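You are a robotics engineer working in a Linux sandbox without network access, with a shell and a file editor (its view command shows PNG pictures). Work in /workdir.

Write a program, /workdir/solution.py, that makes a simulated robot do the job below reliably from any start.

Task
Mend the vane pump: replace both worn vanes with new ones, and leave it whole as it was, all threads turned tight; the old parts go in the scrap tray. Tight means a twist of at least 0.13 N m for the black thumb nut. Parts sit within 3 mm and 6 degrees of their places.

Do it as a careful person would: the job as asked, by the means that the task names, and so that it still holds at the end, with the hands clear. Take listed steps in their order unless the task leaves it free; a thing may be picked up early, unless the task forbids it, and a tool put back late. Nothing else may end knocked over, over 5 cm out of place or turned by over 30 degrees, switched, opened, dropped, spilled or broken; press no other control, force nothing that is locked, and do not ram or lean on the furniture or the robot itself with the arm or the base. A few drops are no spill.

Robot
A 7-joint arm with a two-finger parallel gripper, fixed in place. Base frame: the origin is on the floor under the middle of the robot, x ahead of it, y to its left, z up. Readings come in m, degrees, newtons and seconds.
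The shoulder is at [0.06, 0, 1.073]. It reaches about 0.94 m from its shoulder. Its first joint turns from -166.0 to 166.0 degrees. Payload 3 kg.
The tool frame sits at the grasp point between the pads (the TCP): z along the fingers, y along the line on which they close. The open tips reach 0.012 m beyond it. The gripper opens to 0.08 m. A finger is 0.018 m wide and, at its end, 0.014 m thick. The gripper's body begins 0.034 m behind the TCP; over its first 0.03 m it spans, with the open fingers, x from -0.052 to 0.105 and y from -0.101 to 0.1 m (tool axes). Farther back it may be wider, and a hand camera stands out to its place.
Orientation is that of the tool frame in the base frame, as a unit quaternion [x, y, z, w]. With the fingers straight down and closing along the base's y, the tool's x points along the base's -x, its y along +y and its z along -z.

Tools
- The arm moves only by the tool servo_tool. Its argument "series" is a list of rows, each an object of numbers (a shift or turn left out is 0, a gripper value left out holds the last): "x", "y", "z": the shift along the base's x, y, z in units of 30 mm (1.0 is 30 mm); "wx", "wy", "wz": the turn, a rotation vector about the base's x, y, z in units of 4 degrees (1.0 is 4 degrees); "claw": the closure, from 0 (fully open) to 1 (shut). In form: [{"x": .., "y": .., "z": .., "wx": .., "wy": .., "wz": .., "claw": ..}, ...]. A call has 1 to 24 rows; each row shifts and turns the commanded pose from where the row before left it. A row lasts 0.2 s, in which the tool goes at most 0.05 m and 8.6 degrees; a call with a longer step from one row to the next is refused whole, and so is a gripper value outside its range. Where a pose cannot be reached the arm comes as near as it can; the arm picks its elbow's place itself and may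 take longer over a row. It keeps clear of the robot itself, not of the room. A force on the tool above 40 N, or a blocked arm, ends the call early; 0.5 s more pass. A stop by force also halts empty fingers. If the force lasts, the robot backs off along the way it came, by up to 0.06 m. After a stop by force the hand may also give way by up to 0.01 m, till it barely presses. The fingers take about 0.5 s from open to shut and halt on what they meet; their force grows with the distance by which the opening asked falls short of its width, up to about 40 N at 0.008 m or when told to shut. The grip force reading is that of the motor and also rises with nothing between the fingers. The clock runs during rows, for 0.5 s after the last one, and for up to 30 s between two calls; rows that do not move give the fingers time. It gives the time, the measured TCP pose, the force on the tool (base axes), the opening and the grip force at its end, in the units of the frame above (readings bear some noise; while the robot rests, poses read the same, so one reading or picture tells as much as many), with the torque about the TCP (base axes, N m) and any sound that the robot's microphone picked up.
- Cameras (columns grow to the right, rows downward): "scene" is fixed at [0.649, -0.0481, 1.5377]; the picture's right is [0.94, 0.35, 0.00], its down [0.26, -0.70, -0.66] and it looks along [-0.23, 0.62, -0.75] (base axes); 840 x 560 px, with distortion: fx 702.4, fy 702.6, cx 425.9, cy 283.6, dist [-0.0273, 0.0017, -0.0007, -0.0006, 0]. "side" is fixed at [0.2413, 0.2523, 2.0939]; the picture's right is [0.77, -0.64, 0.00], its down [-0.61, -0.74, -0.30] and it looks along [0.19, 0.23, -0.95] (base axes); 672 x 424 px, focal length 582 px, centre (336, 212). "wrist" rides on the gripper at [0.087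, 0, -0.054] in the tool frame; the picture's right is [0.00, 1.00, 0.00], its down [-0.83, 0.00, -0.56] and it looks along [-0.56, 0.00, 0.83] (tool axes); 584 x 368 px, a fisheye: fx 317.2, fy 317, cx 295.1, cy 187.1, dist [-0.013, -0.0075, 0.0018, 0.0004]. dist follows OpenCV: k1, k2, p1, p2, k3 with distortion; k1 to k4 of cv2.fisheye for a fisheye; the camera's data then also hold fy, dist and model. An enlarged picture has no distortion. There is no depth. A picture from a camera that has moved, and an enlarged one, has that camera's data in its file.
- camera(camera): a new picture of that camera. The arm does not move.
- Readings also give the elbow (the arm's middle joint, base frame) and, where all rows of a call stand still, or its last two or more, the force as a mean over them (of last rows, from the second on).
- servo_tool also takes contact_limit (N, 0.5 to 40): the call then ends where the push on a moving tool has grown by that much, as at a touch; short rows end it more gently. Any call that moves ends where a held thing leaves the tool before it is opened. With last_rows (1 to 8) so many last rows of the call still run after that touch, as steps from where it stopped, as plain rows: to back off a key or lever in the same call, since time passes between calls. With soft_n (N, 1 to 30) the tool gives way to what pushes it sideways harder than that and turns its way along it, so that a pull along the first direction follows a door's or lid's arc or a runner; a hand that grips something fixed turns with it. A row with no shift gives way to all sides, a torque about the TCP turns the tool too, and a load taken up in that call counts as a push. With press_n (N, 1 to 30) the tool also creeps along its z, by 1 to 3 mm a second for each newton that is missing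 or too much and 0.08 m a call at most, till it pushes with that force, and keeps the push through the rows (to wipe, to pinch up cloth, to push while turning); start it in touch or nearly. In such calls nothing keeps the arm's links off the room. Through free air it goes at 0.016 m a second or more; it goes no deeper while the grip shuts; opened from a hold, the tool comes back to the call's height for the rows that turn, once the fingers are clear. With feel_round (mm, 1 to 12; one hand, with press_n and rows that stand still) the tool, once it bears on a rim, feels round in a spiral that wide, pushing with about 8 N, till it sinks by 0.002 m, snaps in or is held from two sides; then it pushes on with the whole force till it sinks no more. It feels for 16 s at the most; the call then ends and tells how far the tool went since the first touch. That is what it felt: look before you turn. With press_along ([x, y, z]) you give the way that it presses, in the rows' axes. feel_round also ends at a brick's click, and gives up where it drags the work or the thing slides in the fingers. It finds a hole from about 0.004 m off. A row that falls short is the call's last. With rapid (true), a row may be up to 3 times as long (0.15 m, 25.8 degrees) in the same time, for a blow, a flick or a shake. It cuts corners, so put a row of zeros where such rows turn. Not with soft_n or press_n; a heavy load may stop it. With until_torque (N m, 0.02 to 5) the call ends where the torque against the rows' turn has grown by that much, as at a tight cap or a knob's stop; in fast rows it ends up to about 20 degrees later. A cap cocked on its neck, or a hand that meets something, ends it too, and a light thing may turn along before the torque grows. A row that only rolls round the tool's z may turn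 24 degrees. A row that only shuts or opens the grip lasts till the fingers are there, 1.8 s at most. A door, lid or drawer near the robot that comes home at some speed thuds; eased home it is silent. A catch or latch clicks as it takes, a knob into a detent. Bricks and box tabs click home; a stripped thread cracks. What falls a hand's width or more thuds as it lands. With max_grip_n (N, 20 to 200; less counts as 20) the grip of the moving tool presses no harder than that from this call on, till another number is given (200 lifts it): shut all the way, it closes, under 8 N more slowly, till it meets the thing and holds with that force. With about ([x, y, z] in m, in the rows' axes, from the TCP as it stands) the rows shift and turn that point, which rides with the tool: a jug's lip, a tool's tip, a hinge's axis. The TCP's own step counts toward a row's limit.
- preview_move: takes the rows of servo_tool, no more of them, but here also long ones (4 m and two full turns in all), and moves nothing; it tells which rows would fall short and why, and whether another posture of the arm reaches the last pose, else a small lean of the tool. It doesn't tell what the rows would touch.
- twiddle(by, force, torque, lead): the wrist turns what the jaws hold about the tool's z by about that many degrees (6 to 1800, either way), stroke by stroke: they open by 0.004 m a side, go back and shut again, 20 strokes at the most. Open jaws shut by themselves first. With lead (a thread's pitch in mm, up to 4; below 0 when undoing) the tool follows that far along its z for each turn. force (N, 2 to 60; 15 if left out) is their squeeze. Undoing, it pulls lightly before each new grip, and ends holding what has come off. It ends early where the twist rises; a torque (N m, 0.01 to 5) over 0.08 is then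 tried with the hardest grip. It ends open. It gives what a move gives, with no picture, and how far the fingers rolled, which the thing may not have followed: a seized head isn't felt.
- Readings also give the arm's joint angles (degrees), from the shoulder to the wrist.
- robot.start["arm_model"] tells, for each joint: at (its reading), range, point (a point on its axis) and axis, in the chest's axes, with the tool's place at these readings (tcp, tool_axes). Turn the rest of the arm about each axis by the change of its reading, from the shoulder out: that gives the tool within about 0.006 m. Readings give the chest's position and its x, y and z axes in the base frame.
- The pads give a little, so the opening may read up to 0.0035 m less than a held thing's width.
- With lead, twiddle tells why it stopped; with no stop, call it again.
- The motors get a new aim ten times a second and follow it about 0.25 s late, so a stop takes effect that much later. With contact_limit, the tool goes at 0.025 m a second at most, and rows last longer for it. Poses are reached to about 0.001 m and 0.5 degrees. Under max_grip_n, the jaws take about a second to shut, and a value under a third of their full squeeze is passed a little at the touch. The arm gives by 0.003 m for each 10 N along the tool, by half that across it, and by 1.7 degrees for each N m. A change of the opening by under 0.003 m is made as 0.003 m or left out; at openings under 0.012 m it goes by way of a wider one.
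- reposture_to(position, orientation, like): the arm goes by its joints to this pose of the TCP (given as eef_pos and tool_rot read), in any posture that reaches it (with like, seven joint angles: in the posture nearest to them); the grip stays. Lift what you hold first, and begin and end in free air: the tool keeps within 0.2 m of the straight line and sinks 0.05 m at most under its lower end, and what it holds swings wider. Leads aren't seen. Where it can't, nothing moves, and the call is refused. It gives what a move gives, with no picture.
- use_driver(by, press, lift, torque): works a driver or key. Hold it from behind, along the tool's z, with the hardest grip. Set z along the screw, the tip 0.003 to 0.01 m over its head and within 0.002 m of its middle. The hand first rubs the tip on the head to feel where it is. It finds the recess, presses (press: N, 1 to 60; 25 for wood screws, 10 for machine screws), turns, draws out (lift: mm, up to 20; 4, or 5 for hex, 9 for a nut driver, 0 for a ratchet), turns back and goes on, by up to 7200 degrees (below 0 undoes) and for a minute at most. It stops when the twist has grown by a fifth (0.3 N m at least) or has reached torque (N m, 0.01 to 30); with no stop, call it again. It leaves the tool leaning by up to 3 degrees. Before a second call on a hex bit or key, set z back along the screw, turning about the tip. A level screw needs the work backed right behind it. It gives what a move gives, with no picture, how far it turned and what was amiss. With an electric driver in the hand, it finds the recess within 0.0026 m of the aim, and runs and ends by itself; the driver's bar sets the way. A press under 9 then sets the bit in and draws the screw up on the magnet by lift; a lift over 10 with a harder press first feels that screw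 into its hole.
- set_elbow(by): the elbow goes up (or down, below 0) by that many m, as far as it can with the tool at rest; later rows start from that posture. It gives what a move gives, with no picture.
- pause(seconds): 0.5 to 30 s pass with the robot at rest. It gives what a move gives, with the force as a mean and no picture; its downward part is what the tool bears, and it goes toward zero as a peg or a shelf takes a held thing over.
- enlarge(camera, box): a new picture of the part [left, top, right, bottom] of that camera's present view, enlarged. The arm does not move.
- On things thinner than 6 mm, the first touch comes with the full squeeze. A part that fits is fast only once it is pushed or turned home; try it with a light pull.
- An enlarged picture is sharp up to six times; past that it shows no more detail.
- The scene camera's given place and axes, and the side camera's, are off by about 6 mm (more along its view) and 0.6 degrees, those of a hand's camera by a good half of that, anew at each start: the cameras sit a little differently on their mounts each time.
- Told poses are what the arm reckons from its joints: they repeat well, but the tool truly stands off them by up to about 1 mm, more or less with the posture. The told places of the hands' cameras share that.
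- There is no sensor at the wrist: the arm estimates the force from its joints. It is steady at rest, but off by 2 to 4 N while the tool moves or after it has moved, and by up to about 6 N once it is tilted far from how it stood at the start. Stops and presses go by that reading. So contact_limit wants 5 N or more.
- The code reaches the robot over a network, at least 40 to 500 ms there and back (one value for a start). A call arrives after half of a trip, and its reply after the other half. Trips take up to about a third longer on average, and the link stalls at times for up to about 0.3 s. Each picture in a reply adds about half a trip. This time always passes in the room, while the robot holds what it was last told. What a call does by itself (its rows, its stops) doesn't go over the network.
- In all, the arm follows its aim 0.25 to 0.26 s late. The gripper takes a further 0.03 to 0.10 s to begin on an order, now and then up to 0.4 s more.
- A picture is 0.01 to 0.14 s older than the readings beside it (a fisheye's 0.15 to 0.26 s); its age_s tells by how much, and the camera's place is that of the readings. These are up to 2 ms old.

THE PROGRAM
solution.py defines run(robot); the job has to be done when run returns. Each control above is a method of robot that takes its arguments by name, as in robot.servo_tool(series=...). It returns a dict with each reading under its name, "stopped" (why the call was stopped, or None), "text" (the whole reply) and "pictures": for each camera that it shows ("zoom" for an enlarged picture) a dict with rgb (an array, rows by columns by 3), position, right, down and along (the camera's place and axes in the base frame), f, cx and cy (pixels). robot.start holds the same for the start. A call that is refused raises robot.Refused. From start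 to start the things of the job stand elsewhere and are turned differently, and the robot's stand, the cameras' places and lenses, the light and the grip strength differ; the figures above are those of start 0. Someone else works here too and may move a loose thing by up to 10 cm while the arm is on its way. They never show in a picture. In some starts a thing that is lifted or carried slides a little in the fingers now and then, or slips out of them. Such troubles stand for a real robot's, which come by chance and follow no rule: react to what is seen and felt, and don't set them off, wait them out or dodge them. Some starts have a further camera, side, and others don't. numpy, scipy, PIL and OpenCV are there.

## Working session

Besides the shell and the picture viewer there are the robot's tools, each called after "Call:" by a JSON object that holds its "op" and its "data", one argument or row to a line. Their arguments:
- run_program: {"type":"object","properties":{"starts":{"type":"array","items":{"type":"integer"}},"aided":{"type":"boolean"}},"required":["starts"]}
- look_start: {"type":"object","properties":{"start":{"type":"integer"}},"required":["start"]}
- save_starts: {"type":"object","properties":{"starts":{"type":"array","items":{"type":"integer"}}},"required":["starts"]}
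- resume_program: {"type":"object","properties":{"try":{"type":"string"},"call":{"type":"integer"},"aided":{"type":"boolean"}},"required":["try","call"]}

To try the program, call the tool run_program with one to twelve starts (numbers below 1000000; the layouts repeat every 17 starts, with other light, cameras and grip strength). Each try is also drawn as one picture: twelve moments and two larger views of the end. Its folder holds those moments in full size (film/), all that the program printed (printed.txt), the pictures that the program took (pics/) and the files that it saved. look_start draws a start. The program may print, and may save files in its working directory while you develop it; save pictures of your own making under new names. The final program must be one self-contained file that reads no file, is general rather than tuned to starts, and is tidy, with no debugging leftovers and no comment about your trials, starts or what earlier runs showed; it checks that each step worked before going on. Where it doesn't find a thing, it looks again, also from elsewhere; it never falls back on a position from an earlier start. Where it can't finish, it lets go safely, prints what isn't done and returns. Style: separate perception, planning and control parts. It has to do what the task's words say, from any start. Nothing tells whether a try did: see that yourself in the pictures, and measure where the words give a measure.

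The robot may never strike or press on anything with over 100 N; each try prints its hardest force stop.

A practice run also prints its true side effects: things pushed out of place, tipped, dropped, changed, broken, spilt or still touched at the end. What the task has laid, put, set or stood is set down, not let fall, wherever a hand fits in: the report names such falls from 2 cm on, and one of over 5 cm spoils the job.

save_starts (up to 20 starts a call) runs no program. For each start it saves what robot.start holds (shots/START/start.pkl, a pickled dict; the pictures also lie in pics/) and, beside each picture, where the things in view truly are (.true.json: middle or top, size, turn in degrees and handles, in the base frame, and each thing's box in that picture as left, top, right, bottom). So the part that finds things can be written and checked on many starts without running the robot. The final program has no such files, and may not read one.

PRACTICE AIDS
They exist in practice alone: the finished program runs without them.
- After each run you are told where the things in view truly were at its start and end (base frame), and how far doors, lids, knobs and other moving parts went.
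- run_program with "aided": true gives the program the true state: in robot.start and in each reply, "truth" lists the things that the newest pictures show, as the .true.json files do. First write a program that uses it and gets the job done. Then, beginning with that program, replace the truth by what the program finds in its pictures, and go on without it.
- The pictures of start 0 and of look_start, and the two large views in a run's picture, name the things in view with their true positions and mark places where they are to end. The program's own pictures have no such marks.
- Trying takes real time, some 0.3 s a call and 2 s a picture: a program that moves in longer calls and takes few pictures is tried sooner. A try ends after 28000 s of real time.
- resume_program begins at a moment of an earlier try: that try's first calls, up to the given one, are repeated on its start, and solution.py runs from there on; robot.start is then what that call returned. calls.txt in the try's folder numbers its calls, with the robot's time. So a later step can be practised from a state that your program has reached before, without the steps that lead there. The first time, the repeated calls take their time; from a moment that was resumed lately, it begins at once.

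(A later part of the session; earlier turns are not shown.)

```bash
cd /workdir && cat dev/shots.py dev/lib2.py; cat src/30_vision.py
```

```text
import sys,pickle,cv2,numpy as np,re,glob
def load(run,pat='.',ks=None):
    out=[]
    for f in sorted(glob.glob(f'/workdir/runs/{run}/shots/*.pkl')):
        k=int(f.split('/')[-1][:-4])
        if ks is not None and k not in ks: continue
        e=pickle.load(open(f,'rb'))
        if re.search(pat,e['name']):
            e['pic']['rgb']=cv2.imdecode(e['pic']['rgb'],1); e['k']=k; out.append(e)
    return out
def montage(ims,cols,size,names=None,out='/workdir/tmp/a.png'):
    R=[]
    for k,i in enumerate(ims):
        s=size/max(i.shape[:2]); i=cv2.resize(np.ascontiguousarray(i),None,fx=s,fy=s,interpolation=cv2.INTER_AREA if s<1 else cv2.INTER_CUBIC)
        if names: cv2.putText(i,names[k],(4,14),0,.5,(0,255,255),1)
        R.append(i)
    h=max(i.shape[0] for i in R); w=max(i.shape[1] for i in R)
    R=[cv2.copyMakeBorder(i,0,h-i.shape[0],0,w-i.shape[1],cv2.BORDER_CONSTANT) for i in R]
    while len(R)%cols: R.append(np.zeros_like(R[0]))
    cv2.imwrite(out,np.vstack([np.hstack(R[k:k+cols]) for k in range(0,len(R),cols)]))
if __name__=='__main__':
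    pat=sys.argv[2]; L=load(sys.argv[1],'.',[int(x) for x in pat.split(',')]) if pat[0].isdigit() else load(sys.argv[1],pat)
    montage([e['pic']['rgb'][...,::-1] for e in L],int(sys.argv[3]),int(sys.argv[4]),[f"{e['k']} {e['name']}" for e in L])
import sys,pickle,json,glob,time
for f in sorted(glob.glob('/workdir/src/*.py')): exec(compile(open(f).read(),f,'exec'))
sys.path.insert(0,'/workdir/dev'); from shots import load,montage
np.set_printoptions(suppress=True,linewidth=200,precision=2)
U_=np.array([.70711,-.70711,0]); V_=np.array([.70711,.70711,0])
def true_pump(s):
    tj=json.load(open(f'/workdir/shots/{s%17}/pics/000_scene.true.json'))['things']
    c=np.array([t for t in tj if t['name']=='oil baffle'][0]['centre'])*1e3
    return flat(*(U_*round(c@U_/25)*25+V_*round(c@V_/25)*25+Z*740),-45)
def draw(rgb,view,items,scale=1):
    im=cv2.resize(np.ascontiguousarray(rgb[...,::-1]),None,fx=scale,fy=scale,interpolation=cv2.INTER_CUBIC)
    for k,(kind,T) in enumerate(items):
        L=inverse(view.frame)@T; p=apply(L,kind.shape.edges(place(inverse(L)))[:,:3]); p=p[view.visible(p)[2]]
        for q in view.project(p): cv2.circle(im,tuple(int(round(x)) for x in ((q+.5)*scale-.5)*8),8,[(0,0,255),(255,0,255),(0,255,0)][k%3],-1,cv2.LINE_AA,3)
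    return im


# ======================================================================================
# Perception, first part: fitting models to pictures
# ======================================================================================

class View:
    """A pinhole picture and the camera's pose in the work frame."""

    WAYS = 8

    def __init__(self, picture, frame):
        self.frame = frame
        self.f, self.centre = float(picture["f"]), np.array([picture["cx"], picture["cy"]], np.float32)
        rgb = picture["rgb"].astype(np.float32) + 4.0
        self.size = np.array(rgb.shape[1::-1])
        self.tone = cv2.GaussianBlur(np.sqrt(rgb), (0, 0), 0.9)
        red, green, blue = np.moveaxis(self.tone ** 2, 2, 0)
        self.colours = np.dstack([np.log(red / green), np.log(blue / green), np.max([red, green, blue], axis=0)])
        self._masks = {}
        self._cell = max(2, round(self.f / 60))
        self.hide_behind(NO_POINTS)

    def mask(self, tint):
        if tint not in self._masks:
            self._masks[tint] = tint(self.colours)
        return self._masks[tint]

    def project(self, points):
        """The pixels of points that are given in the camera's frame."""
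        return self.f * points[..., :2] / np.maximum(points[..., 2:], 1.0) + self.centre

    def pixels(self, points):
        """The rows and columns of such points, and whether they lie in the picture."""
        exact = self.project(points) + 0.5
        inside = (exact[..., 0] > 3) & (exact[..., 0] < self.size[0] - 3)
        inside &= (exact[..., 1] > 3) & (exact[..., 1] < self.size[1] - 3) & (points[..., 2] > 20)
        return (exact[..., 1] * inside).astype(np.int32), (exact[..., 0] * inside).astype(np.int32), inside

    def visible(self, points):
        """The same, and whether nothing known stands in front of them."""
        rows, columns, inside = self.pixels(points)
        return rows, columns, inside & (points[..., 2] < self._depth[rows // self._cell, columns // self._cell] + 4)

    def hide_behind(self, surface):
        """Takes note of the surfaces (points in the work frame) that may hide what is looked for."""
        points = apply(inverse(self.frame), surface)
        rows, columns, inside = self.pixels(points)
        depth = np.full(self.size[::-1] // self._cell + 1, 1e5, np.float32)
        np.minimum.at(depth, (rows[inside] // self._cell, columns[inside] // self._cell), points[inside, 2])
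        self._depth = cv2.morphologyEx(depth, cv2.MORPH_OPEN, np.ones((3, 3), np.uint8))

    def ray(self, pixel):
        return self.frame[:3, :3] @ unit(np.append((pixel - self.centre) / self.f, 1.0))

    def on_level(self, pixel, height):
        ray = self.ray(pixel)
        return place(self.frame) + ray * (height - self.frame[2, 3]) / ray[2]

    def blobs(self, tint, least):
        """The middles of the patches of a colour that have at least so many pixels, largest first."""
        _, _, stats, middles = cv2.connectedComponentsWithStats(self.mask(tint).astype(np.uint8))
        areas = stats[1:, cv2.CC_STAT_AREA]
        return [middles[1 + i] for i in np.argsort(-areas) if areas[i] >= least]

    @cached_property
    def edge_distances(self):
        """For each of several directions, every pixel's distance from the nearest edge that runs that way."""
        across, down = cv2.Sobel(self.tone, cv2.CV_32F, 1, 0) / 8, cv2.Sobel(self.tone, cv2.CV_32F, 0, 1) / 8
        channel = np.hypot(across, down).argmax(axis=2)[..., None]
        across, down = [np.take_along_axis(slope, channel, 2)[..., 0] for slope in (across, down)]
        least = 1000 * max(0.05, 2.2 * np.median(np.hypot(across, down)))
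        edges = cv2.Canny((1000 * across).astype(np.int16), (1000 * down).astype(np.int16), least, 1.6 * least,
                          L2gradient=True) > 0
        ways = np.arctan2(across, -down) * self.WAYS / np.pi
        return np.array([cv2.distanceTransform((~edges | (np.abs(wrap(ways - way, self.WAYS)) > 0.9)).astype(np.uint8),
                                               cv2.DIST_L2, 3) for way in range(self.WAYS)])

    def find_edges(self, pixels, normals, reach):
        """How far along its normal the likeliest edge lies from each pixel, and how strong it is."""
        steps = np.arange(-reach - 1.5, reach + 1.51, 0.5)
        profile = 0.0
        for aside in (-2.4, -1.2, 0.0, 1.2, 2.4):
            at = (pixels + normals[:, ::-1] * [aside, -aside])[:, None] + normals[:, None] * steps[:, None]
            profile = profile + cv2.remap(self.tone, at.astype(np.float32), None, cv2.INTER_LINEAR,
                                          borderMode=cv2.BORDER_REPLICATE) / 5
        slopes = np.linalg.norm(profile[:, 3:] - profile[:, :-3], axis=2) / 1.5
        before, here, after = slopes[:, :-2], slopes[:, 1:-1], slopes[:, 2:]
        offsets = ((steps[3:] + steps[:-3]) / 2)[1:-1]
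        strengths = here * (here >= before) * (here > after)
        best = (strengths / (strengths + 0.25) * np.exp(-(offsets / reach) ** 2)).argmax(axis=1)
        chosen = np.arange(len(pixels)), best
        bend = np.minimum((before - 2 * here + after)[chosen], -1e-6)
        return offsets[best] + np.clip(0.25 * (before - after)[chosen] / bend, -0.25, 0.25), strengths[chosen]


def agreement(kind, view, poses, tolerance, edges=None):
    """How well each of many poses agrees with a view, from 0 to 1, given a tolerance in mm."""
    local = (inverse(view.frame) @ poses).astype(np.float32)
    turns, shifts = local[:, :3, :3].transpose(0, 2, 1), local[:, None, :3, 3]
    if edges is None:
        edges = kind.shape.outlines(-(shifts @ local[:, :3, :3])[:, 0])
    points, tangents = edges[..., :3] @ turns + shifts, edges[..., 3:] @ turns
    along = tangents[..., :2] * points[..., 2:] - points[..., :2] * tangents[..., 2:]
    ways = np.rint(np.arctan2(along[..., 1], along[..., 0]) * (View.WAYS / np.pi)).astype(np.int32)
    rows, columns, seen = view.visible(points)
    slack = 1.0 + tolerance * view.f / np.maximum(points[..., 2], 1.0)
    hits, chance = [np.exp(-(view.edge_distances[(ways + by) % View.WAYS, rows, columns] / slack) ** 2)
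                    for by in (0, View.WAYS // 2)]
    score = np.sum(hits * (1 - 0.4 * chance) * seen, axis=1) / (0.8 * seen.sum(axis=1) + 0.2 * seen.shape[1])
    if kind.tint:
        rows, columns, seen = view.visible(kind.shape.inside.astype(np.float32) @ turns + shifts)
        share = (np.sum(view.mask(kind.tint)[rows, columns] & seen, axis=1) + 0.5) / (seen.sum(axis=1) + 1.0)
        score *= np.minimum(0.15 + 1.1 * share, 1.0)
    return score


def match(kind, views, poses, tolerance):
    """The agreement of each of many poses with all the views."""
    batches = np.array_split(poses, 1 + len(poses) // 2000)
    return np.concatenate([np.mean([agreement(kind, view, batch, tolerance) for view in views], axis=0)
                           for batch in batches])


def score(kind, views, frame):
    """The agreement of a single pose, taken closely."""
    return float(np.mean([agreement(kind, view, frame[None], 0.6,
                                    kind.shape.edges(place(inverse(frame) @ view.frame))[None]) for view in views]))


def distinct(kind, poses, scores, count, apart):
    """The best of the poses that lie so many mm apart from each other."""
    order = np.argsort(-scores)[:3000]
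    marks = (np.eye(3)[2 if kind.round else 0:] * kind.shape.radius / 2) @ poses[order, :3, :3].transpose(0, 2, 1)
    marks = np.hstack([poses[order, :3, 3], marks.reshape(len(order), -1)])
    chosen, free = [], np.ones(len(order), bool)
    while free.any() and len(chosen) < count:
        chosen.append(free.argmax())
        free &= np.linalg.norm(marks - marks[chosen[-1]], axis=1) > apart
    return poses[order[chosen]]


def jitter(poses, changes):
    """The poses, each shifted and turned about its own origin by a row of six changes."""
    moved = poses.copy()
    moved[:, :3, 3] += changes[:, :3]
    moved[:, :3, :3] = Rotation.from_rotvec(changes[:, 3:], degrees=True).as_matrix() @ poses[:, :3, :3]
    return moved


def climb(kind, views, guesses, freedom, count, coarse=4.0):
    """Improves the most promising of many guesses by random steps, and gives the best few results."""
    random = np.random.default_rng(len(guesses))
    steps = np.array(freedom) * np.repeat([0.6, 45.0 / kind.shape.radius], 3)
    poses = distinct(kind, guesses, match(kind, views, guesses, coarse), 120, 1.5 * coarse)
    for tolerance in np.geomspace(coarse, 1.0, 12):
        changes = random.normal(size=(len(poses), 30, 6)) * random.uniform(0.2, 1.0, (30, 1)) * steps * tolerance
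        changes[:, 0] = 0
        tries = jitter(np.repeat(poses, 30, axis=0), changes.reshape(-1, 6))
        scores = match(kind, views, tries, tolerance).reshape(-1, 30)
        poses = tries.reshape(-1, 30, 4, 4)[np.arange(len(poses)), scores.argmax(axis=1)]
    return distinct(kind, poses, scores.max(axis=1), count, 4.0)


def fit_edges(shape, views, frames, spread, reaches):
    """Finds the values for which frames(values), the shape's pose in each camera, lays its edges on those seen.

    spread tells how far each value is expected to lie from zero, reaches how far (mm) each round looks.
    """
    spread = np.array(spread, float)
    values = np.zeros(len(spread))
    for reach in reaches:
        slopes, errors = [np.diag(1 / spread)], [-values / spread]
        varied = zip(*[frames(values + step) for step in 0.01 * np.eye(len(values))])
        for view, frame, others in zip(views, frames(values), varied):
            edges = shape.edges(place(inverse(frame)))
            edges = edges[view.visible(apply(frame, edges[:, :3]))[2]]
            if len(edges) < 8:
                continue
            points = apply(frame, edges[:, :3])
            pixels, scale = view.project(points), view.f / np.median(points[:, 2])
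            normals = unit(view.project(apply(frame, edges[:, :3] + 0.1 * edges[:, 3:])) - pixels)[:, ::-1] * [-1, 1]
            offsets, strengths = view.find_edges(pixels, normals, 1.0 + reach * scale)
            weights = strengths / (strengths + 0.15) / np.hypot(1.0, offsets / (0.3 + 0.3 * reach * scale))
            weights *= (strengths > 0.05) * 40.0 / (scale * np.sqrt(len(edges)))
            moves = [np.sum((view.project(apply(other, edges[:, :3])) - pixels) * normals, axis=1) for other in others]
            slopes.append(np.transpose(moves) / 0.01 * weights[:, None])
            errors.append(offsets * weights)
        values = values + np.linalg.lstsq(np.vstack(slopes), np.concatenate(errors), rcond=None)[0]
    return values


def refine(kind, views, frame, spread, reaches=(3, 2, 1.5, 1, 0.7, 0.5)):
    """The pose near frame that fits the views best; spread is how far it may shift and turn."""
    def moved(values):
        return jitter(frame[None], values[None])[0]

    return moved(fit_edges(kind.shape, views, lambda values: [inverse(view.frame) @ moved(values) for view in views],
                           spread, reaches))


def camera_pose(picture):
    axes = Rotation.from_matrix(np.column_stack([picture["right"], picture["down"], picture["along"]]))
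    return pose(1000.0 * np.array(picture["position"]), axes.as_matrix())


def spot_pump(view, heights):
    """Looks for the whole pump under every brass patch of a view; gives its best pose and the score."""
    guesses = [flat(*view.on_level(middle, height + BAFFLE_Z + 4) - Z * (BAFFLE_Z + 4), yaw)
               for middle in view.blobs(BRASS, 30)[:12] for height in heights for yaw in range(0, 360, 6)]
    if not guesses:
        return None, 0.0
    poses = [refine(WHOLE_PUMP, [view], frame, [10, 10, 30, 0.01, 0.01, 5])
             for frame in climb(WHOLE_PUMP, [view], np.array(guesses), [1, 1, 1, 0, 0, 1], 6, coarse=6.0)]
    return max(((frame, score(WHOLE_PUMP, [view], frame)) for frame in poses), key=lambda found: found[1])


def calibrate(views, guess):
    """Fits the pump's pose, and the error of the hand camera's told pose, to views from several sides."""
    changes = np.random.default_rng(0).normal(size=(4000, 6)) * [12, 12, 14, 0, 0, 2]
    guesses = jitter(np.array([guess, guess @ flat(0, 0, 0, 180)] * 2000), changes)
    alone = [refine(WHOLE_PUMP, [view], climb(WHOLE_PUMP, [view], guesses, [1, 1, 1, 0, 0, 1], 1)[0],
                    [5, 5, 5, 0.01, 0.01, 2]) for view in views]
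    relations = np.vstack([np.hstack([np.eye(3), -view.frame[:3, :3]]) for view in views] + [0.1 * np.eye(6)[3:]])
    rough = np.linalg.lstsq(relations, np.concatenate([*map(place, alone), np.zeros(3)]), rcond=None)[0]
    pump = flat(*rough[:3], heading(np.sum([frame[:3, 0] for frame in alone], axis=0)))

    def frames(values):
        return [inverse(view.frame @ pose(rough[3:]) @ nudge(values[6:])) @ pump @ nudge(values[:6]) for view in views]

    values = fit_edges(WHOLE_PUMP.shape, views, frames, [4, 4, 4, 0.02, 0.02, 2, 4, 4, 4, 0.4, 0.4, 0.4],
                       (3, 3, 2, 1.5, 1, 0.7, 0.5, 0.5))
    return pump @ nudge(values[:6]), pose(rough[3:]) @ nudge(values[6:])
```

```bash
cd /workdir && cat src/20_models.py src/10_geometry.py
```

```text
# ======================================================================================
# Models: the shapes and colours of the things, and where they are held.
# The work frame has its origin on the bench under the pump's middle, x along the line of
# the two studs and the pump's label towards -y. A loose part's origin is in its middle.
# ======================================================================================

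STUD_X, STUD_TOP, ROTOR_Y, DISC_TOP, TRAY_FLOOR = 42.0, 68.5, -11.5, 16.0, 4.0


def colour(red=(-0.2, 0.2), blue=(-0.25, 0.25), bright=(0, 300)):
    """A test for pixels that are given as log(red / green), log(blue / green) and brightness."""
    low, high = np.array([red, blue, bright]).T
    return lambda pixels: ((pixels >= low) & (pixels <= high)).all(axis=-1)


def either(*tests):
    return lambda pixels: np.any([test(pixels) for test in tests], axis=0)


MAT = colour(red=(-1.0, -0.2), bright=(25, 300))
BRASS = colour(red=(-0.15, 0.4), blue=(-3.0, -0.5))
ORANGE = colour(red=(0.36, 1.0), blue=(-1.3, -0.35))
RED = colour(red=(0.7, 3.0), blue=(-0.35, 0.5))
WHITE = colour(bright=(115, 300))
BRIGHT_STEEL = colour(bright=(60, 300))
DARK_STEEL = either(colour(bright=(0, 150)), colour(red=(-1.0, 0.2), bright=(0, 75)))
BLACK = either(colour(red=(-0.2, 0.6), blue=(-0.4, 0.4), bright=(0, 78)), colour(red=(-1.0, 0.6), bright=(0, 42)))

HOLES = [circle(side * STUD_X, 0, 3.25) for side in (-1, 1)]
FLANGE = union(common(circle(0, 0, 32), box(-60, 60, -29.6, 29.6)), box(-STUD_X, STUD_X, -7, 7),
               circle(STUD_X, 0, 9), circle(-STUD_X, 0, 9))


def base_prisms():
    """The plate with its screws and label, and the disc."""
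    screws = [Prism(cut(circle(x, y, 4.6), circle(x, y, 2.2)), 6, 10, "top") for x in (-66, 66) for y in (-66, 52)]
    return [Prism(box(-75, 75, -75, 60.4), 0, 6, "top", 3), Prism(box(-35, 35, -72.3, -61.2), 6, 6.4, "top"),
            Prism(circle(0, 0, 56.4), 6, 16, "top", 3), *screws]


def rotor_prisms():
    """The slotted rotor, its shaft and the studs."""
    return [Prism(cut(circle(0, ROTOR_Y, 14), box(-20, 20, ROTOR_Y - 2.25, ROTOR_Y + 2.25)), 16, 45.7),
            Prism(circle(0, ROTOR_Y, 3.8), 16, 57.6, "top sides"),
            *[Prism(circle(side * STUD_X, 0, 3), 16, STUD_TOP, "sides") for side in (-1, 1)]]


def ring_prisms(z=0.0):
    return [Prism(cut(FLANGE, circle(0, 0, 26), *HOLES), z - 15, z + 15)]


def cover_prisms(z=0.0):
    return [Prism(cut(FLANGE, *HOLES), z - 9, z - 1), Prism(circle(0, ROTOR_Y, 10), z - 1, z + 8.6)]


def baffle_prisms(z=0.0):
    prisms = [Prism(box(-22, 22, -23, 23), z + 5, z + 7, "top sides")]
    for side in (-1, 1):
        ear = hull(arc(side * STUD_X, 0, 9) + [(side * 22, -23), (side * 22, 23)])
        prisms += [Prism(cut(ear, *HOLES), z - 7, z - 5),
                   Prism(box(side * 21 - 1, side * 21 + 1, -23, 23), z - 7, z + 5, "sides")]
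    return prisms


def nut_prisms(x=0.0, z=0.0):
    return [Prism(cut(circle(x, 0, 7.4), circle(x, 0, 3.2)), z - 12, z + 3, spacing=1),
            Prism(cut(circle(x, 0, 11), circle(x, 0, 3.2)), z + 3, z + 12, spacing=1)]


class Kind:
    """What is known of a sort of thing.

    ups are the directions of the thing that may point up when it rests, alike the turns that leave it
    as it is. grip is the tool's pose and the width between the pads with which it is fitted; pinches
    are the places (point, closing direction, width) where it can be picked up however it lies. Let go
    with a tilt of up to steady degrees, it comes to stand upright.
    """

    def __init__(self, name, prisms, tint=None, ups=(Z,), alike=(), grip=None, pinches=(), steady=45.0):
        self.name, self.shape, self.tint, self.ups = name, Shape(*prisms), tint, ups
        self.alike = [np.eye(4)] + [pose(rotation=turn(axis, degrees)) for axis, degrees in alike]
        self.round = len(alike) > 3
        self.grip, self.pinches, self.steady = grip, pinches, steady


HALF_TURNS = [(X, 180), (Y, 180), (Z, 180)]
RING_Z, COVER_Z, BAFFLE_Z, NUT_Z, VANE_Z = 31.0, 55.0, 61.0, 68.0, 30.5

NUT = Kind("thumb nut", nut_prisms(), BLACK, (Z, X, X, -Z), [(Z, degrees) for degrees in range(30, 360, 30)],
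           (fingers_down((0, 0, 12), 0), 22.0), [((0, 0, 7.5), Y, 22.0)], 13.0)
BAFFLE = Kind("oil baffle", baffle_prisms(), BRASS, (Z, Z, -Z, Y), [(Z, 180)],
              (fingers_down((0, 0, 7.5), 0), 46.0), [((0, 0, 6), Y, 46.0), ((21, 0, 0), Y, 46.0)])
COVER = Kind("end cover", cover_prisms(), BRIGHT_STEEL, (Z, Z, -Z), [],
             (fingers_down((0, 0, 4.5), 0), 59.2),
             [((0, 0, -5), Y, 59.2), ((0, ROTOR_Y, 4), X, 20.0), ((0, ROTOR_Y, 4), Y, 20.0),
              ((0, 22, -5), Z, 8.0), ((STUD_X, 0, -5), Y, 18.0), ((-STUD_X, 0, -5), Y, 18.0)])
RING = Kind("stator ring", ring_prisms(), DARK_STEEL, (Z, Z, Z, Y), HALF_TURNS,
            (fingers_down((0, 0, 7), 0), 59.2),
            [((0, 0, 4), Y, 59.2), ((0, 25, 0), Z, 30.0), ((STUD_X, 0, 5), Y, 18.0)])
WORN_VANE, NEW_VANE = [
    Kind(name, [Prism(box(-8.5, 8.5, -2, 2), -14.5, 14.5, spacing=1)], tint, (Z, Y, Y, X), HALF_TURNS,
         (fingers_down((11.2, 0, 12.8), 0), 4.0),
         [((0, 0, 10), Y, 4.0), ((5, 0, 0), Y, 4.0), ((0, 0, 10), X, 17.0), ((0, 0, 0), Z, 29.0)], 3.0)
    for name, tint in (("worn vane", BLACK), ("new vane", ORANGE))]
TRAY = Kind("scrap tray", [Prism(cut(rounded_box(64.5, 49, 9.5), rounded_box(61.5, 46, 6.5)), -12, 12, spacing=3),
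                           Prism(rounded_box(62, 46.5, 7), -12, TRAY_FLOOR - 12, "")], RED, alike=[(Z, 180)])
RACK = Kind("vane rack", [Prism(box(-48, 48, -20, 20), -7, -3, "top"), Prism(box(-48, 48, 2.4, 12), -3, 7),
                          Prism(box(-48, 48, -12, -2.4), -3, 7)], WHITE, alike=[(Z, 180)])
BASE = Kind("pump body", base_prisms() + rotor_prisms())
WHOLE_PUMP = Kind("pump", base_prisms() + ring_prisms(RING_Z) + cover_prisms(COVER_Z) + baffle_prisms(BAFFLE_Z)
                  + nut_prisms(STUD_X, NUT_Z) + nut_prisms(-STUD_X, NUT_Z))


# The hand, as points in the tool frame: a pad's face, a finger with the jaws shut, and the body with its camera.
PAD = np.array([(x, 0.0, z) for x in np.arange(-8.5, 8.6) for z in np.arange(-7.5, 11.6)])
FINGER_PRISM = Prism(hull([(0, 12), (14, 12), (15, -6), (27, -40), (12, -40), (0, -8)]), -9, 9)
FINGER, FINGER_SKIN = [FINGER_PRISM.surface(spacing)[:, [2, 0, 1]] for spacing in (2.5, 1.2)]
CAMERA_PRISM = Prism(hull([(-52, -44), (-32, -34), (32, -34), (96, -48), (106, -61), (106, -105), (-52, -105)]), -45, 45)
HAND_BODY = np.vstack([Prism(box(-32, 32, -101, 101), -105, -34).surface(12.0),
                       Prism(circle(0, 0, 55), -260, -105).surface(18.0), CAMERA_PRISM.surface(10.0)[:, [0, 2, 1]]])
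CAMERA_PLACE, CAMERA_AXIS = np.array([87.0, 0.0, -54.0]), unit(np.array([-0.56, 0.0, 0.83]))
WRIST_BALL = 65.0 * Shape.SIDES[:80]
FULL_OPENING = 80.0


def both_fingers(gap, points=FINGER):
    one = points + Y * gap / 2
    return np.vstack([one, one * [1, -1, 1]])
# ======================================================================================
# Geometry: poses are 4 x 4 matrices, lengths are in mm and angles in degrees
# ======================================================================================

X, Y, Z = np.eye(3)
NO_POINTS = np.zeros((0, 3))


def pose(position=(0, 0, 0), rotation=None):
    matrix = np.eye(4)
    matrix[:3, 3] = position
    if rotation is not None:
        matrix[:3, :3] = rotation
    return matrix


def turn(axis, degrees):
    return Rotation.from_rotvec(np.asarray(axis, float) * degrees, degrees=True).as_matrix()


def nudge(values):
    """The pose of a shift (three values) and a rotation vector (three more)."""
    return pose(values[:3], turn(values[3:], 1.0))


def flat(x, y, z, yaw=0.0):
    return pose((x, y, z), turn(Z, yaw))


def shifted(frame, shift):
    return pose(shift) @ frame


def inverse(frame):
    return pose(-frame[:3, :3].T @ frame[:3, 3], frame[:3, :3].T)


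def apply(frame, points):
    return np.asarray(points, float) @ frame[:3, :3].T + frame[:3, 3]


def place(frame):
    return frame[:3, 3].copy()


def unit(vector):
    return vector / np.maximum(np.linalg.norm(vector, axis=-1, keepdims=True), 1e-9)


def heading(vector):
    return float(np.degrees(np.arctan2(vector[1], vector[0])))


def wrap(degrees, period=360.0):
    return (degrees + period / 2) % period - period / 2


def angle_between(a, b):
    return float(np.degrees(np.arccos(np.clip(unit(a) @ unit(b), -1, 1))))


def difference(target, source):
    """The shift and the rotation vector that take source to target."""
    rotation = Rotation.from_matrix(target[:3, :3] @ source[:3, :3].T)
    return place(target) - place(source), rotation.as_rotvec(degrees=True)


def swing(a, b):
    """The smallest rotation that takes direction a to direction b."""
    axis = np.cross(a, b)
    if np.linalg.norm(axis) < 1e-6:
        axis = np.cross(a, [0.6, 0.8, 0.0])
    return turn(unit(axis), angle_between(a, b))


def farthest(points, count):
    """So many of the points, spread evenly."""
    chosen, distances = [], np.linalg.norm(points, axis=1)
    for _ in range(count):
        chosen.append(points[distances.argmax()])
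        distances = np.minimum(distances, np.linalg.norm(points - chosen[-1], axis=1))
    return np.array(chosen)


def fingers_down(position, yaw):
    """The tool pointing down, with its x axis (the camera's side) towards the heading yaw."""
    return pose(position, turn(Z, yaw) @ np.diag([1.0, -1.0, -1.0]))


# Plane figures are functions that give a point's signed distance from the outline.

def circle(x, y, radius):
    return lambda p: np.hypot(p[..., 0] - x, p[..., 1] - y) - radius


def box(x0, x1, y0, y1):
    return lambda p: np.maximum(np.maximum(x0 - p[..., 0], p[..., 0] - x1),
                                np.maximum(y0 - p[..., 1], p[..., 1] - y1))


def hull(points):
    sides = ConvexHull(np.asarray(points, float)).equations
    return lambda p: (p @ sides[:, :2].T + sides[:, 2]).max(axis=-1)


def arc(x, y, radius, count=36):
    angles = np.linspace(0, 2 * np.pi, count, endpoint=False)
    return [(x + radius * np.cos(a), y + radius * np.sin(a)) for a in angles]


def rounded_box(half_x, half_y, radius):
    return hull([point for x in (-1, 1) for y in (-1, 1)
                 for point in arc(x * (half_x - radius), y * (half_y - radius), radius)])


def union(*figures):
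    return lambda p: np.min([figure(p) for figure in figures], axis=0)


def common(*figures):
    return lambda p: np.max([figure(p) for figure in figures], axis=0)


def cut(figure, *holes):
    return lambda p: np.max([figure(p)] + [-hole(p) for hole in holes], axis=0)


class Prism:
    """A plane figure drawn out from height z0 to z1; rims names the edges that show."""

    def __init__(self, figure, z0, z1, rims="top bottom sides", spacing=1.5):
        self.figure, self.z0, self.z1, self.rims, self.spacing = figure, z0, z1, rims, spacing
        coarse = self._grid(np.array([-110.0, -110.0]), np.array([110.0, 110.0]), 1.0)
        near = coarse[figure(coarse) < 1.0]
        low, high = near.min(axis=0) - 1.0, near.max(axis=0) + 1.0
        self.step = 0.2 if (high - low).max() < 60 else 0.4
        grid = self._grid(low, high, self.step)
        contours = cv2.findContours((figure(grid) < 0).astype(np.uint8), cv2.RETR_LIST, cv2.CHAIN_APPROX_NONE)[0]
        self.loops = [self._snap(grid[c[:, 0, 1], c[:, 0, 0]]) for c in contours]
        self.stride = max(1, round(spacing / self.step))
        outline = np.vstack([points for points, _ in self.loops])
        self.low, self.high = np.append(outline.min(axis=0), z0), np.append(outline.max(axis=0), z1)

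    @staticmethod
    def _grid(low, high, step):
        return np.stack(np.meshgrid(np.arange(low[0], high[0], step), np.arange(low[1], high[1], step)), -1)

    def _snap(self, points):
        for _ in range(3):
            normals = unit(np.stack([self.figure(points + d) - self.figure(points - d) for d in 0.01 * np.eye(2)], -1))
            points = points - normals * self.figure(points)[:, None]
        return points, normals

    def distance(self, points):
        height = points[..., 2]
        return np.maximum(self.figure(points[..., :2]), np.maximum(self.z0 - height, height - self.z1))

    def surface(self, spacing):
        """Points all over the prism's faces."""
        grid = self._grid(self.low + spacing / 3, self.high, spacing).reshape(-1, 2)
        face = grid[self.figure(grid) < 0]
        wall = np.vstack([points[::max(1, int(spacing / self.step))] for points, _ in self.loops])
        heights = np.linspace(self.z0, self.z1, 2 + int((self.z1 - self.z0) / spacing))
        layers = [(face, self.z0), (face, self.z1)] + [(wall, z) for z in heights]
        return np.vstack([np.column_stack([points, np.full(len(points), z)]) for points, z in layers])

    def rim_samples(self):
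        """Points on the upper and lower rims, with their tangents and outward directions."""
        samples = [np.zeros((0, 9))]
        for points, normals in self.loops:
            p, n = points[self.stride // 2::self.stride], normals[self.stride // 2::self.stride]
            one = np.ones(len(p))
            for name, height, side in (("top", self.z1, 1), ("bottom", self.z0, -1)):
                if name in self.rims:
                    samples.append(np.column_stack([p, height * one, -n[:, 1], n[:, 0], 0 * one, n, side * one]))
        return np.vstack(samples)

    def side_samples(self, eye):
        """The same for the lines along which the walls turn away from the eye."""
        samples = [np.zeros((0, 9))]
        if "sides" in self.rims:
            heights = np.arange(self.z0 + self.spacing / 2, self.z1, self.spacing)
            for points, normals in self.loops:
                facing = np.sum(normals * (eye[:2] - points), axis=1) > 0
                for i in np.flatnonzero(facing != np.roll(facing, 1)):
                    middle, outward = (points[i] + points[i - 1]) / 2, unit(normals[i] + normals[i - 1])
                    samples.append(np.array([[*middle, z, 0, 0, 1, *outward, 0] for z in heights]).reshape(-1, 9))
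        return np.vstack(samples)

    def blocks(self, starts, ends):
        """Which of the straight lines from starts to ends pass through the prism."""
        rays = ends - starts
        safe = np.where(np.abs(rays) < 1e-9, 1e-9, rays)
        a, b = (self.low - starts) / safe, (self.high - starts) / safe
        enter = np.maximum(np.minimum(a, b).max(axis=1), 0.0)
        leave = np.minimum(np.maximum(a, b).min(axis=1), 1.0)
        hit = enter < leave
        if hit.any():
            along = enter[hit, None] + (leave - enter)[hit, None] * np.linspace(0.01, 0.99, 14)
            inside = self.figure(starts[hit, None, :2] + along[..., None] * rays[hit, None, :2]) < 0
            hit[hit] = inside.any(axis=1)
        return hit


class Shape:
    """A rigid thing made of prisms."""

    SIDES = unit(np.random.default_rng(0).normal(size=(400, 3))).astype(np.float32)

    def __init__(self, *prisms):
        self.prisms = prisms
        rims = np.vstack([prism.rim_samples() for prism in prisms])
        self.rims = rims[self.distance(rims[:, :3] + rims[:, 6:] * [0.3, 0.3, -0.3]) > 0]
        self.skin = self.surface(1.2)
        self.hull = self.skin[ConvexHull(self.skin).vertices]
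        self.radius = np.linalg.norm(self.hull, axis=1).max()
        self.spread_points = farthest(self.skin, 60)
        inside = np.random.default_rng(0).uniform(self.hull.min(axis=0), self.hull.max(axis=0), (2000, 3))
        self.inside = inside[self.distance(inside) < -0.5][:32]
        self._outlines = np.full((len(self.SIDES), 64, 6), np.nan, np.float32)

    def surface(self, spacing):
        points = np.vstack([prism.surface(spacing) for prism in self.prisms])
        return points[self.distance(points) > -0.3]

    def distance(self, points):
        return np.min([prism.distance(points) for prism in self.prisms], axis=0)

    def blocks(self, starts, ends):
        hit = np.zeros(len(starts), bool)
        for prism in self.prisms:
            hit[~hit] = prism.blocks(starts[~hit], ends[~hit])
        return hit

    def edges(self, eye):
        """Points (and their tangents) on the edges that an eye, given in the shape's frame, sees."""
        samples = np.vstack([self.rims] + [prism.side_samples(eye) for prism in self.prisms])
        points, outward = samples[:, :3], samples[:, 6:].copy()
        sight = eye - points
        faces = (np.sum(outward[:, :2] * sight[:, :2], axis=1) > 0) | (outward[:, 2] * sight[:, 2] >= 0)
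        outward[self.distance(points + outward * 0.3) < 0, 2] *= -1
        off = points + outward * 0.3
        return samples[faces & ~self.blocks(off, np.broadcast_to(eye, off.shape)), :6]

    def outlines(self, eyes):
        """A few such points for each of many eyes, taken from the nearest of a fixed set of sides."""
        sides = (eyes @ self.SIDES.T).argmax(axis=1)
        for side in np.unique(sides[np.isnan(self._outlines[sides, 0, 0])]):
            edges = self.edges(self.SIDES[side] * (150.0 + self.radius))
            self._outlines[side] = edges[np.linspace(0, len(edges) - 1, self._outlines.shape[1]).astype(int)]
        return self._outlines[sides]
```

```bash
cd /workdir && python dev/shots.py 013_start9 4,5,6,7,8,84 3 520
```

```text
(no output)
```

View /workdir/tmp/a.png

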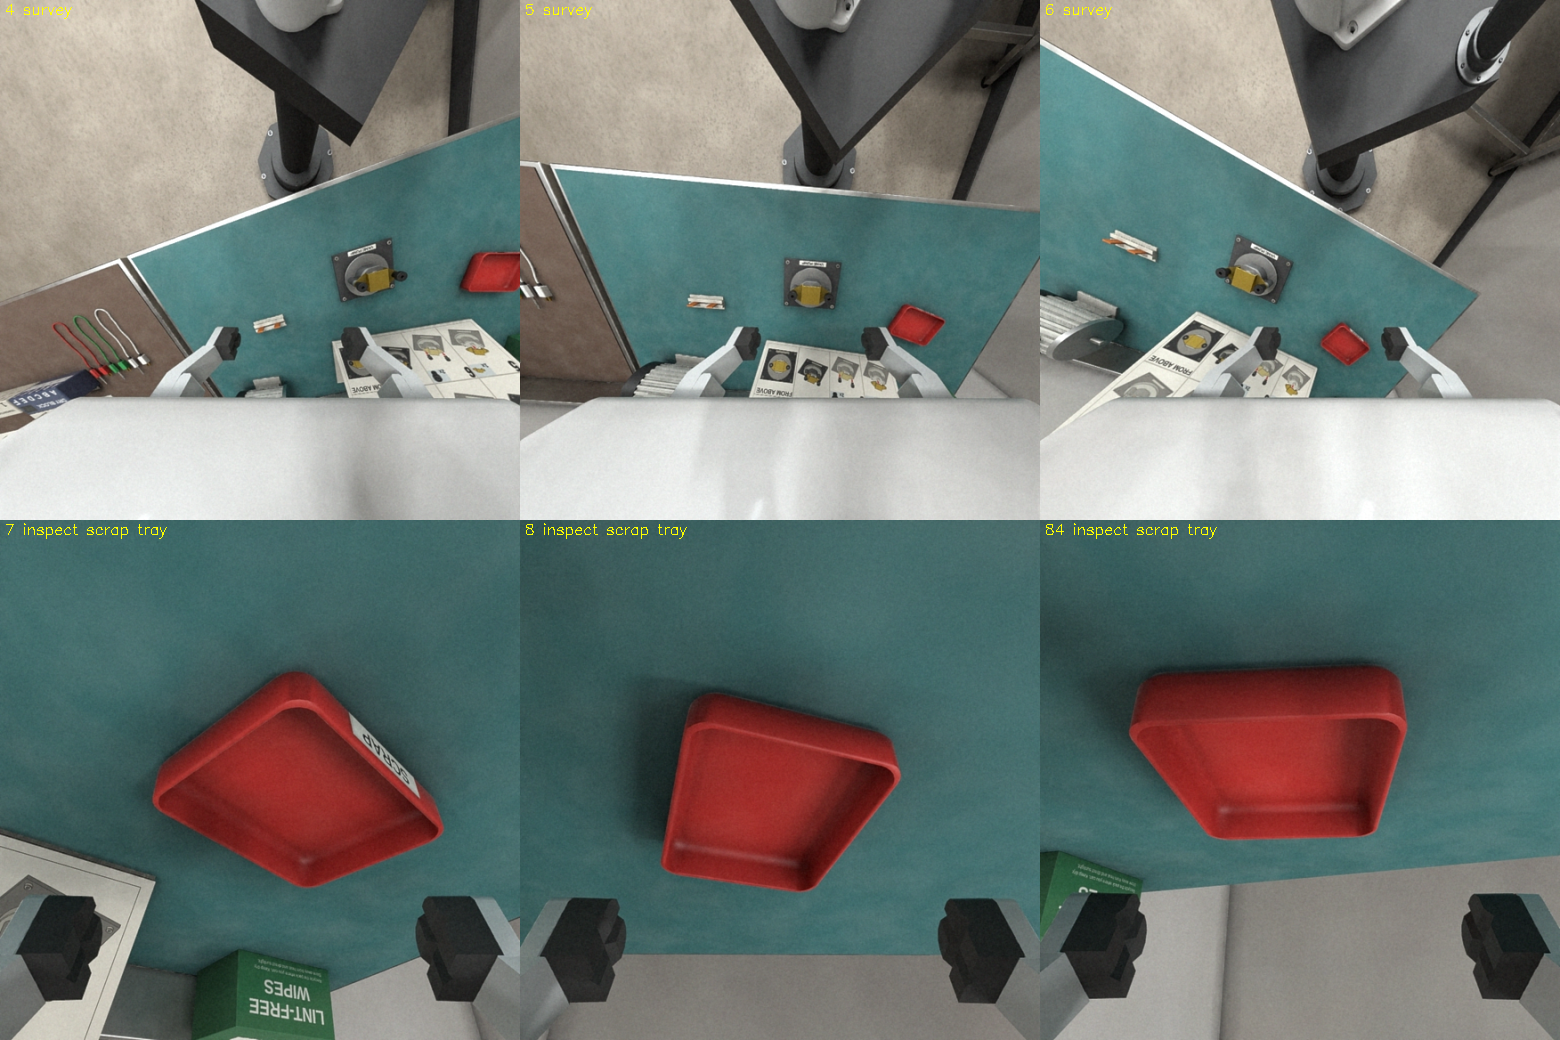

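```bash
cd /workdir && grep -v '^    ' runs/013_start7/log.txt | sed -n '/put a new vane/,/screw a thumb/p' | cut -c1-200
```

```text
 STEP put a new vane in the rotor t=456.6 #184
  INSPECT new vane 0.86 [273.7, 70.4, 18.2] h=-180 z=[0.0, 0.0, 1.0] TRUE err [0.7, 0.2, -0.5] yaw 0 tilt 0 cpu 0.4 pic 30
  PICK new vane [273.7, 69.5, 31.1] h=-90 z=[-0.0, 0.31, -0.95] w=17.0 o=37.0 back=0.0 cost=1.8 fit=False
  PUT [175.5, -15.8, 27.4] h=-60 z=[-0.15, 0.27, -0.95] thing [174.9, -14.8, 15.1] h=-150 z=[0.0, -0.0, 1.0]
  RELEASE [175.3, -15.1, 14.6] h=-150 z=[-0.0, -0.01, 1.0]
  INSPECT new vane 0.94 [176.3, -15.2, 14.5] h=-150 z=[0.0, -0.0, 1.0] TRUE err [0.8, -0.4, -0.2] yaw 30 tilt 0 cpu 0.4 pic 32
  PICK new vane [186.1, -9.6, 27.3] h=30 z=[-0.0, 0.0, -1.0] w=4.0 o=24.0 back=0.0 cost=0.6 fit=True
  FEEL from [25.8, -11.4, 72.3] h=-0 z=[-0.0, 0.0, -1.0]
  FEEL to [25.3, -11.4, 43.1] h=-0 z=[-0.0, 0.0, -1.0]
  RELEASE [14.1, -11.3, 30.4] h=180 z=[0.0, -0.0, 1.0]
  INSPECT new vane 0.88 [14.1, -11.3, 30.7] h=-180 z=[0.0, -0.0, 1.0] TRUE err [0.5, 0.1, 0.0] yaw 0 tilt 0 cpu 0.4 pic 34
 STEP put a new vane in the rotor t=529.7 #217
  INSPECT new vane 0.84 [326.0, 71.0, 18.4] h=0 z=[0.0, -0.0, 1.0] TRUE err [0.7, 0.7, -0.3] yaw 0 tilt 0 cpu 0.3 pic 36
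  PICK new vane [326.0, 69.9, 31.2] h=-90 z=[-0.0, 0.37, -0.93] w=17.0 o=37.0 back=0.0 cost=2.1 fit=False
  PUT [175.6, -16.0, 27.3] h=-60 z=[-0.19, 0.32, -0.93] thing [175.3, -15.6, 15.0] h=30 z=[-0.0, 0.0, 1.0]
  RELEASE [175.7, -15.3, 14.3] h=30 z=[-0.0, 0.0, 1.0]
  INSPECT new vane 0.94 [176.4, -14.7, 14.5] h=30 z=[0.0, -0.0, 1.0] TRUE err [0.9, 0.0, -0.2] yaw 30 tilt 0 cpu 0.4 pic 38
  PICK new vane [186.1, -9.0, 27.3] h=-150 z=[-0.0, 0.0, -1.0] w=4.0 o=24.0 back=0.0 cost=0.6 fit=True
Trouble in the step 'put a new vane in the rotor': it slipped out of the fingers.
  RELEASE [45.3, -17.9, 76.4] h=136 z=[-0.01, 0.0, 1.0]
  SEARCH new vane r25 [([45.0, 11.0, 25.0], 0.9)] cpu 1.7 pic 40
  INSPECT new vane 0.90 [45.1, 10.9, 25.3] h=-158 z=[0.51, -0.86, 0.0] TRUE err [1.1, 0.4, 0.6] yaw 31 tilt 90 cpu 2.1 pic 40
  PICK new vane [40.0, 19.6, 37.1] h=-59 z=[0.02, -0.03, -1.0] w=4.0 o=24.0 back=0.0 cost=1.5 fit=False
  PUT [7.1, 41.1, 36.3] h=-135 z=[-0.02, -0.02, -1.0] thing [0.1, 34.1, 24.0] h=126 z=[-0.71, -0.71, 0.0]
  RELEASE [-0.5, 34.9, 25.1] h=162 z=[-0.71, -0.71, -0.0]
  INSPECT new vane 0.93 [0.8, 35.4, 24.8] h=-12 z=[-0.7, -0.71, 0.0] TRUE err [1.4, 0.2, 0.0] yaw 135 tilt 90 cpu 0.4 pic 42
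  PICK new vane [0.7, 35.3, 36.2] h=45 z=[0.02, 0.02, -1.0] w=4.0 o=24.0 back=0.0 cost=1.3 fit=False
  PUT [-0.1, 33.9, 35.9] h=45 z=[0.02, 0.02, -1.0] thing [-0.2, 33.8, 24.5] h=-12 z=[-0.71, -0.71, 0.0]
  RELEASE [-0.3, 34.4, 25.1] h=36 z=[-0.71, -0.71, 0.0]
  INSPECT new vane 0.94 [-0.1, 33.9, 24.6] h=-4 z=[-0.7, -0.71, 0.0] TRUE err [0.5, 0.1, -0.1] yaw -29 tilt 90 cpu 0.4 pic 44
  PICK new vane [-0.2, 33.8, 35.8] h=45 z=[0.02, 0.02, -1.0] w=4.0 o=24.0 back=0.0 cost=1.3 fit=False
  PUT [-0.1, 33.9, 35.7] h=45 z=[0.02, 0.02, -1.0] thing [-0.2, 33.8, 25.1] h=-4 z=[-0.71, -0.71, 0.0]
  RELEASE [-0.4, 34.3, 24.9] h=-129 z=[-0.71, -0.71, -0.0]
  INSPECT new vane 0.92 [-0.0, 33.9, 25.0] h=-71 z=[-0.71, -0.7, -0.0] TRUE err [0.6, 0.1, 0.3] yaw 75 tilt 90 cpu 0.4 pic 46
  PICK new vane [0.9, 34.8, 37.7] h=45 z=[-0.31, -0.31, -0.9] w=4.0 o=24.0 back=0.0 cost=2.7 fit=False
  PUT [-37.6, -38.0, 32.9] h=-0 z=[0.87, 0.0, -0.48] thing [-24.9, -38.0, 31.0] h=-180 z=[-0.05, -0.0, -1.0]
  RELEASE [-24.5, -37.3, 31.5] h=180 z=[-0.05, 0.0, -1.0]
  INSPECT new vane 0.93 [-23.7, -37.0, 30.4] h=180 z=[-0.0, 0.0, -1.0] TRUE err [0.8, -0.1, -0.2] yaw 0 tilt 0 cpu 0.4 pic 48
  PICK new vane [-34.9, -37.0, 43.2] h=-0 z=[-0.0, 0.0, -1.0] w=4.0 o=14.0 back=0.0 cost=0.8 fit=True
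  FEEL from [-24.9, -11.2, 72.5] h=-0 z=[-0.0, 0.0, -1.0]
  FEEL to [-24.9, -11.9, 43.3] h=-0 z=[0.0, 0.01, -1.0]
  RELEASE [-13.9, -11.8, 30.6] h=180 z=[0.0, 0.01, -1.0]
  INSPECT new vane 0.79 [-13.5, -11.2, 30.3] h=-177 z=[0.0, 0.0, -1.0] TRUE err [1.2, 0.3, -0.4] yaw 0 tilt 0 cpu 0.4 pic 50
 STEP put the stator ring back t=767.8 #317
  INSPECT stator ring 0.93 [223.9, -134.7, 15.0] h=0 z=[0.0, -0.0, 1.0] TRUE err [0.1, 0.1, 0.3] yaw 0 tilt 0 cpu 0.5 pic 52
  PICK stator ring [223.9, -134.7, 22.0] h=0 z=[-0.0, 0.0, -1.0] w=59.2 o=79.2 back=0.0 cost=0.3 fit=True
  FEEL from [-0.3, 0.3, 90.0] h=-0 z=[-0.0, 0.0, -1.0]
  FEEL to [-0.6, 0.1, 76.1] h=-0 z=[0.01, -0.0, -1.0]
  FEEL from [-0.2, -0.1, 75.5] h=-0 z=[0.0, -0.01, -1.0]
  FEEL to [-0.3, -0.6, 37.9] h=0 z=[0.01, -0.0, -1.0]
  RELEASE [-0.5, -0.6, 30.2] h=0 z=[-0.01, 0.0, 1.0]
  INSPECT stator ring 0.85 [-0.1, -0.3, 31.0] h=0 z=[0.0, -0.0, 1.0] TRUE err [0.5, -0.2, 0.3] yaw 0 tilt 0 cpu 0.5 pic 54
 STEP put the end cover back t=826.5 #342
  INSPECT end cover 0.91 [105.4, -144.7, 9.0] h=-0 z=[-0.0, -0.0, 1.0] TRUE err [1.1, -0.5, 0.3] yaw 0 tilt 0 cpu 0.4 pic 56
  PICK end cover [105.4, -144.7, 13.5] h=-0 z=[0.0, 0.0, -1.0] w=59.2 o=79.2 back=0.0 cost=0.5 fit=True
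Trouble in the step 'put the end cover back': it slipped out of the fingers.
  RELEASE [62.7, -85.0, 70.1] h=-0 z=[0.0, -0.0, 1.0]
  SEARCH end cover r25 [([59.0, -70.0, 61.0], 0.43), ([46.0, -69.0, 47.0], 0.4)] cpu 2.3 pic 58
  INSPECT end cover 0.43 [59.5, -69.6, 61.0] h=-163 z=[-0.01, 1.0, 0.06] TRUE err [-29.2, 53.4, 52.3] yaw 0 tilt 0 cpu 2.7 pic 58
  SEARCH end cover r135 [([90.0, -122.0, 9.0], 0.83)] cpu 2.2 pic 60
  INSPECT end cover 0.90 [90.3, -123.4, 9.0] h=0 z=[0.0, -0.0, 1.0] TRUE err [1.6, -0.4, 0.3] yaw 0 tilt 0 cpu 0.4 pic 62
  PICK end cover [90.3, -123.4, 13.5] h=0 z=[-0.0, 0.0, -1.0] w=59.2 o=79.2 back=0.0 cost=0.4 fit=True
  FEEL from [-0.3, 0.5, 81.4] h=-0 z=[-0.0, 0.0, -1.0]
  FEEL to [-0.1, -0.5, 64.5] h=-0 z=[0.04, 0.01, -1.0]
  RELEASE [0.2, -0.3, 55.8] h=-0 z=[-0.03, -0.01, 1.0]
  INSPECT end cover 0.88 [0.2, 0.0, 55.0] h=0 z=[0.0, -0.0, 1.0] TRUE err [0.8, 0.2, 0.3] yaw 0 tilt 0 cpu 0.4 pic 64
 STEP put the oil baffle back t=908.4 #383
  INSPECT oil baffle 0.82 [-114.6, -134.6, 7.0] h=0 z=[0.0, -0.0, 1.0] TRUE err [1.1, -0.6, 0.3] yaw 0 tilt 0 cpu 0.4 pic 66
  PICK oil baffle [-114.6, -134.6, 14.5] h=0 z=[-0.0, 0.0, -1.0] w=46.0 o=66.0 back=0.0 cost=0.7 fit=True
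  FEEL from [0.0, 0.7, 82.4] h=0 z=[-0.0, 0.0, -1.0]
  FEEL to [-1.0, 0.3, 68.3] h=0 z=[0.01, -0.0, -1.0]
  RELEASE [-0.9, 0.2, 60.9] h=0 z=[-0.01, 0.0, 1.0]
  INSPECT oil baffle 0.82 [-0.6, 0.6, 60.6] h=-0 z=[0.0, -0.0, 1.0] TRUE err [0.6, 0.0, -0.1] yaw 0 tilt 0 cpu 0.4 pic 68
 STEP screw a thumb nut on tight t=941.2 #400
```

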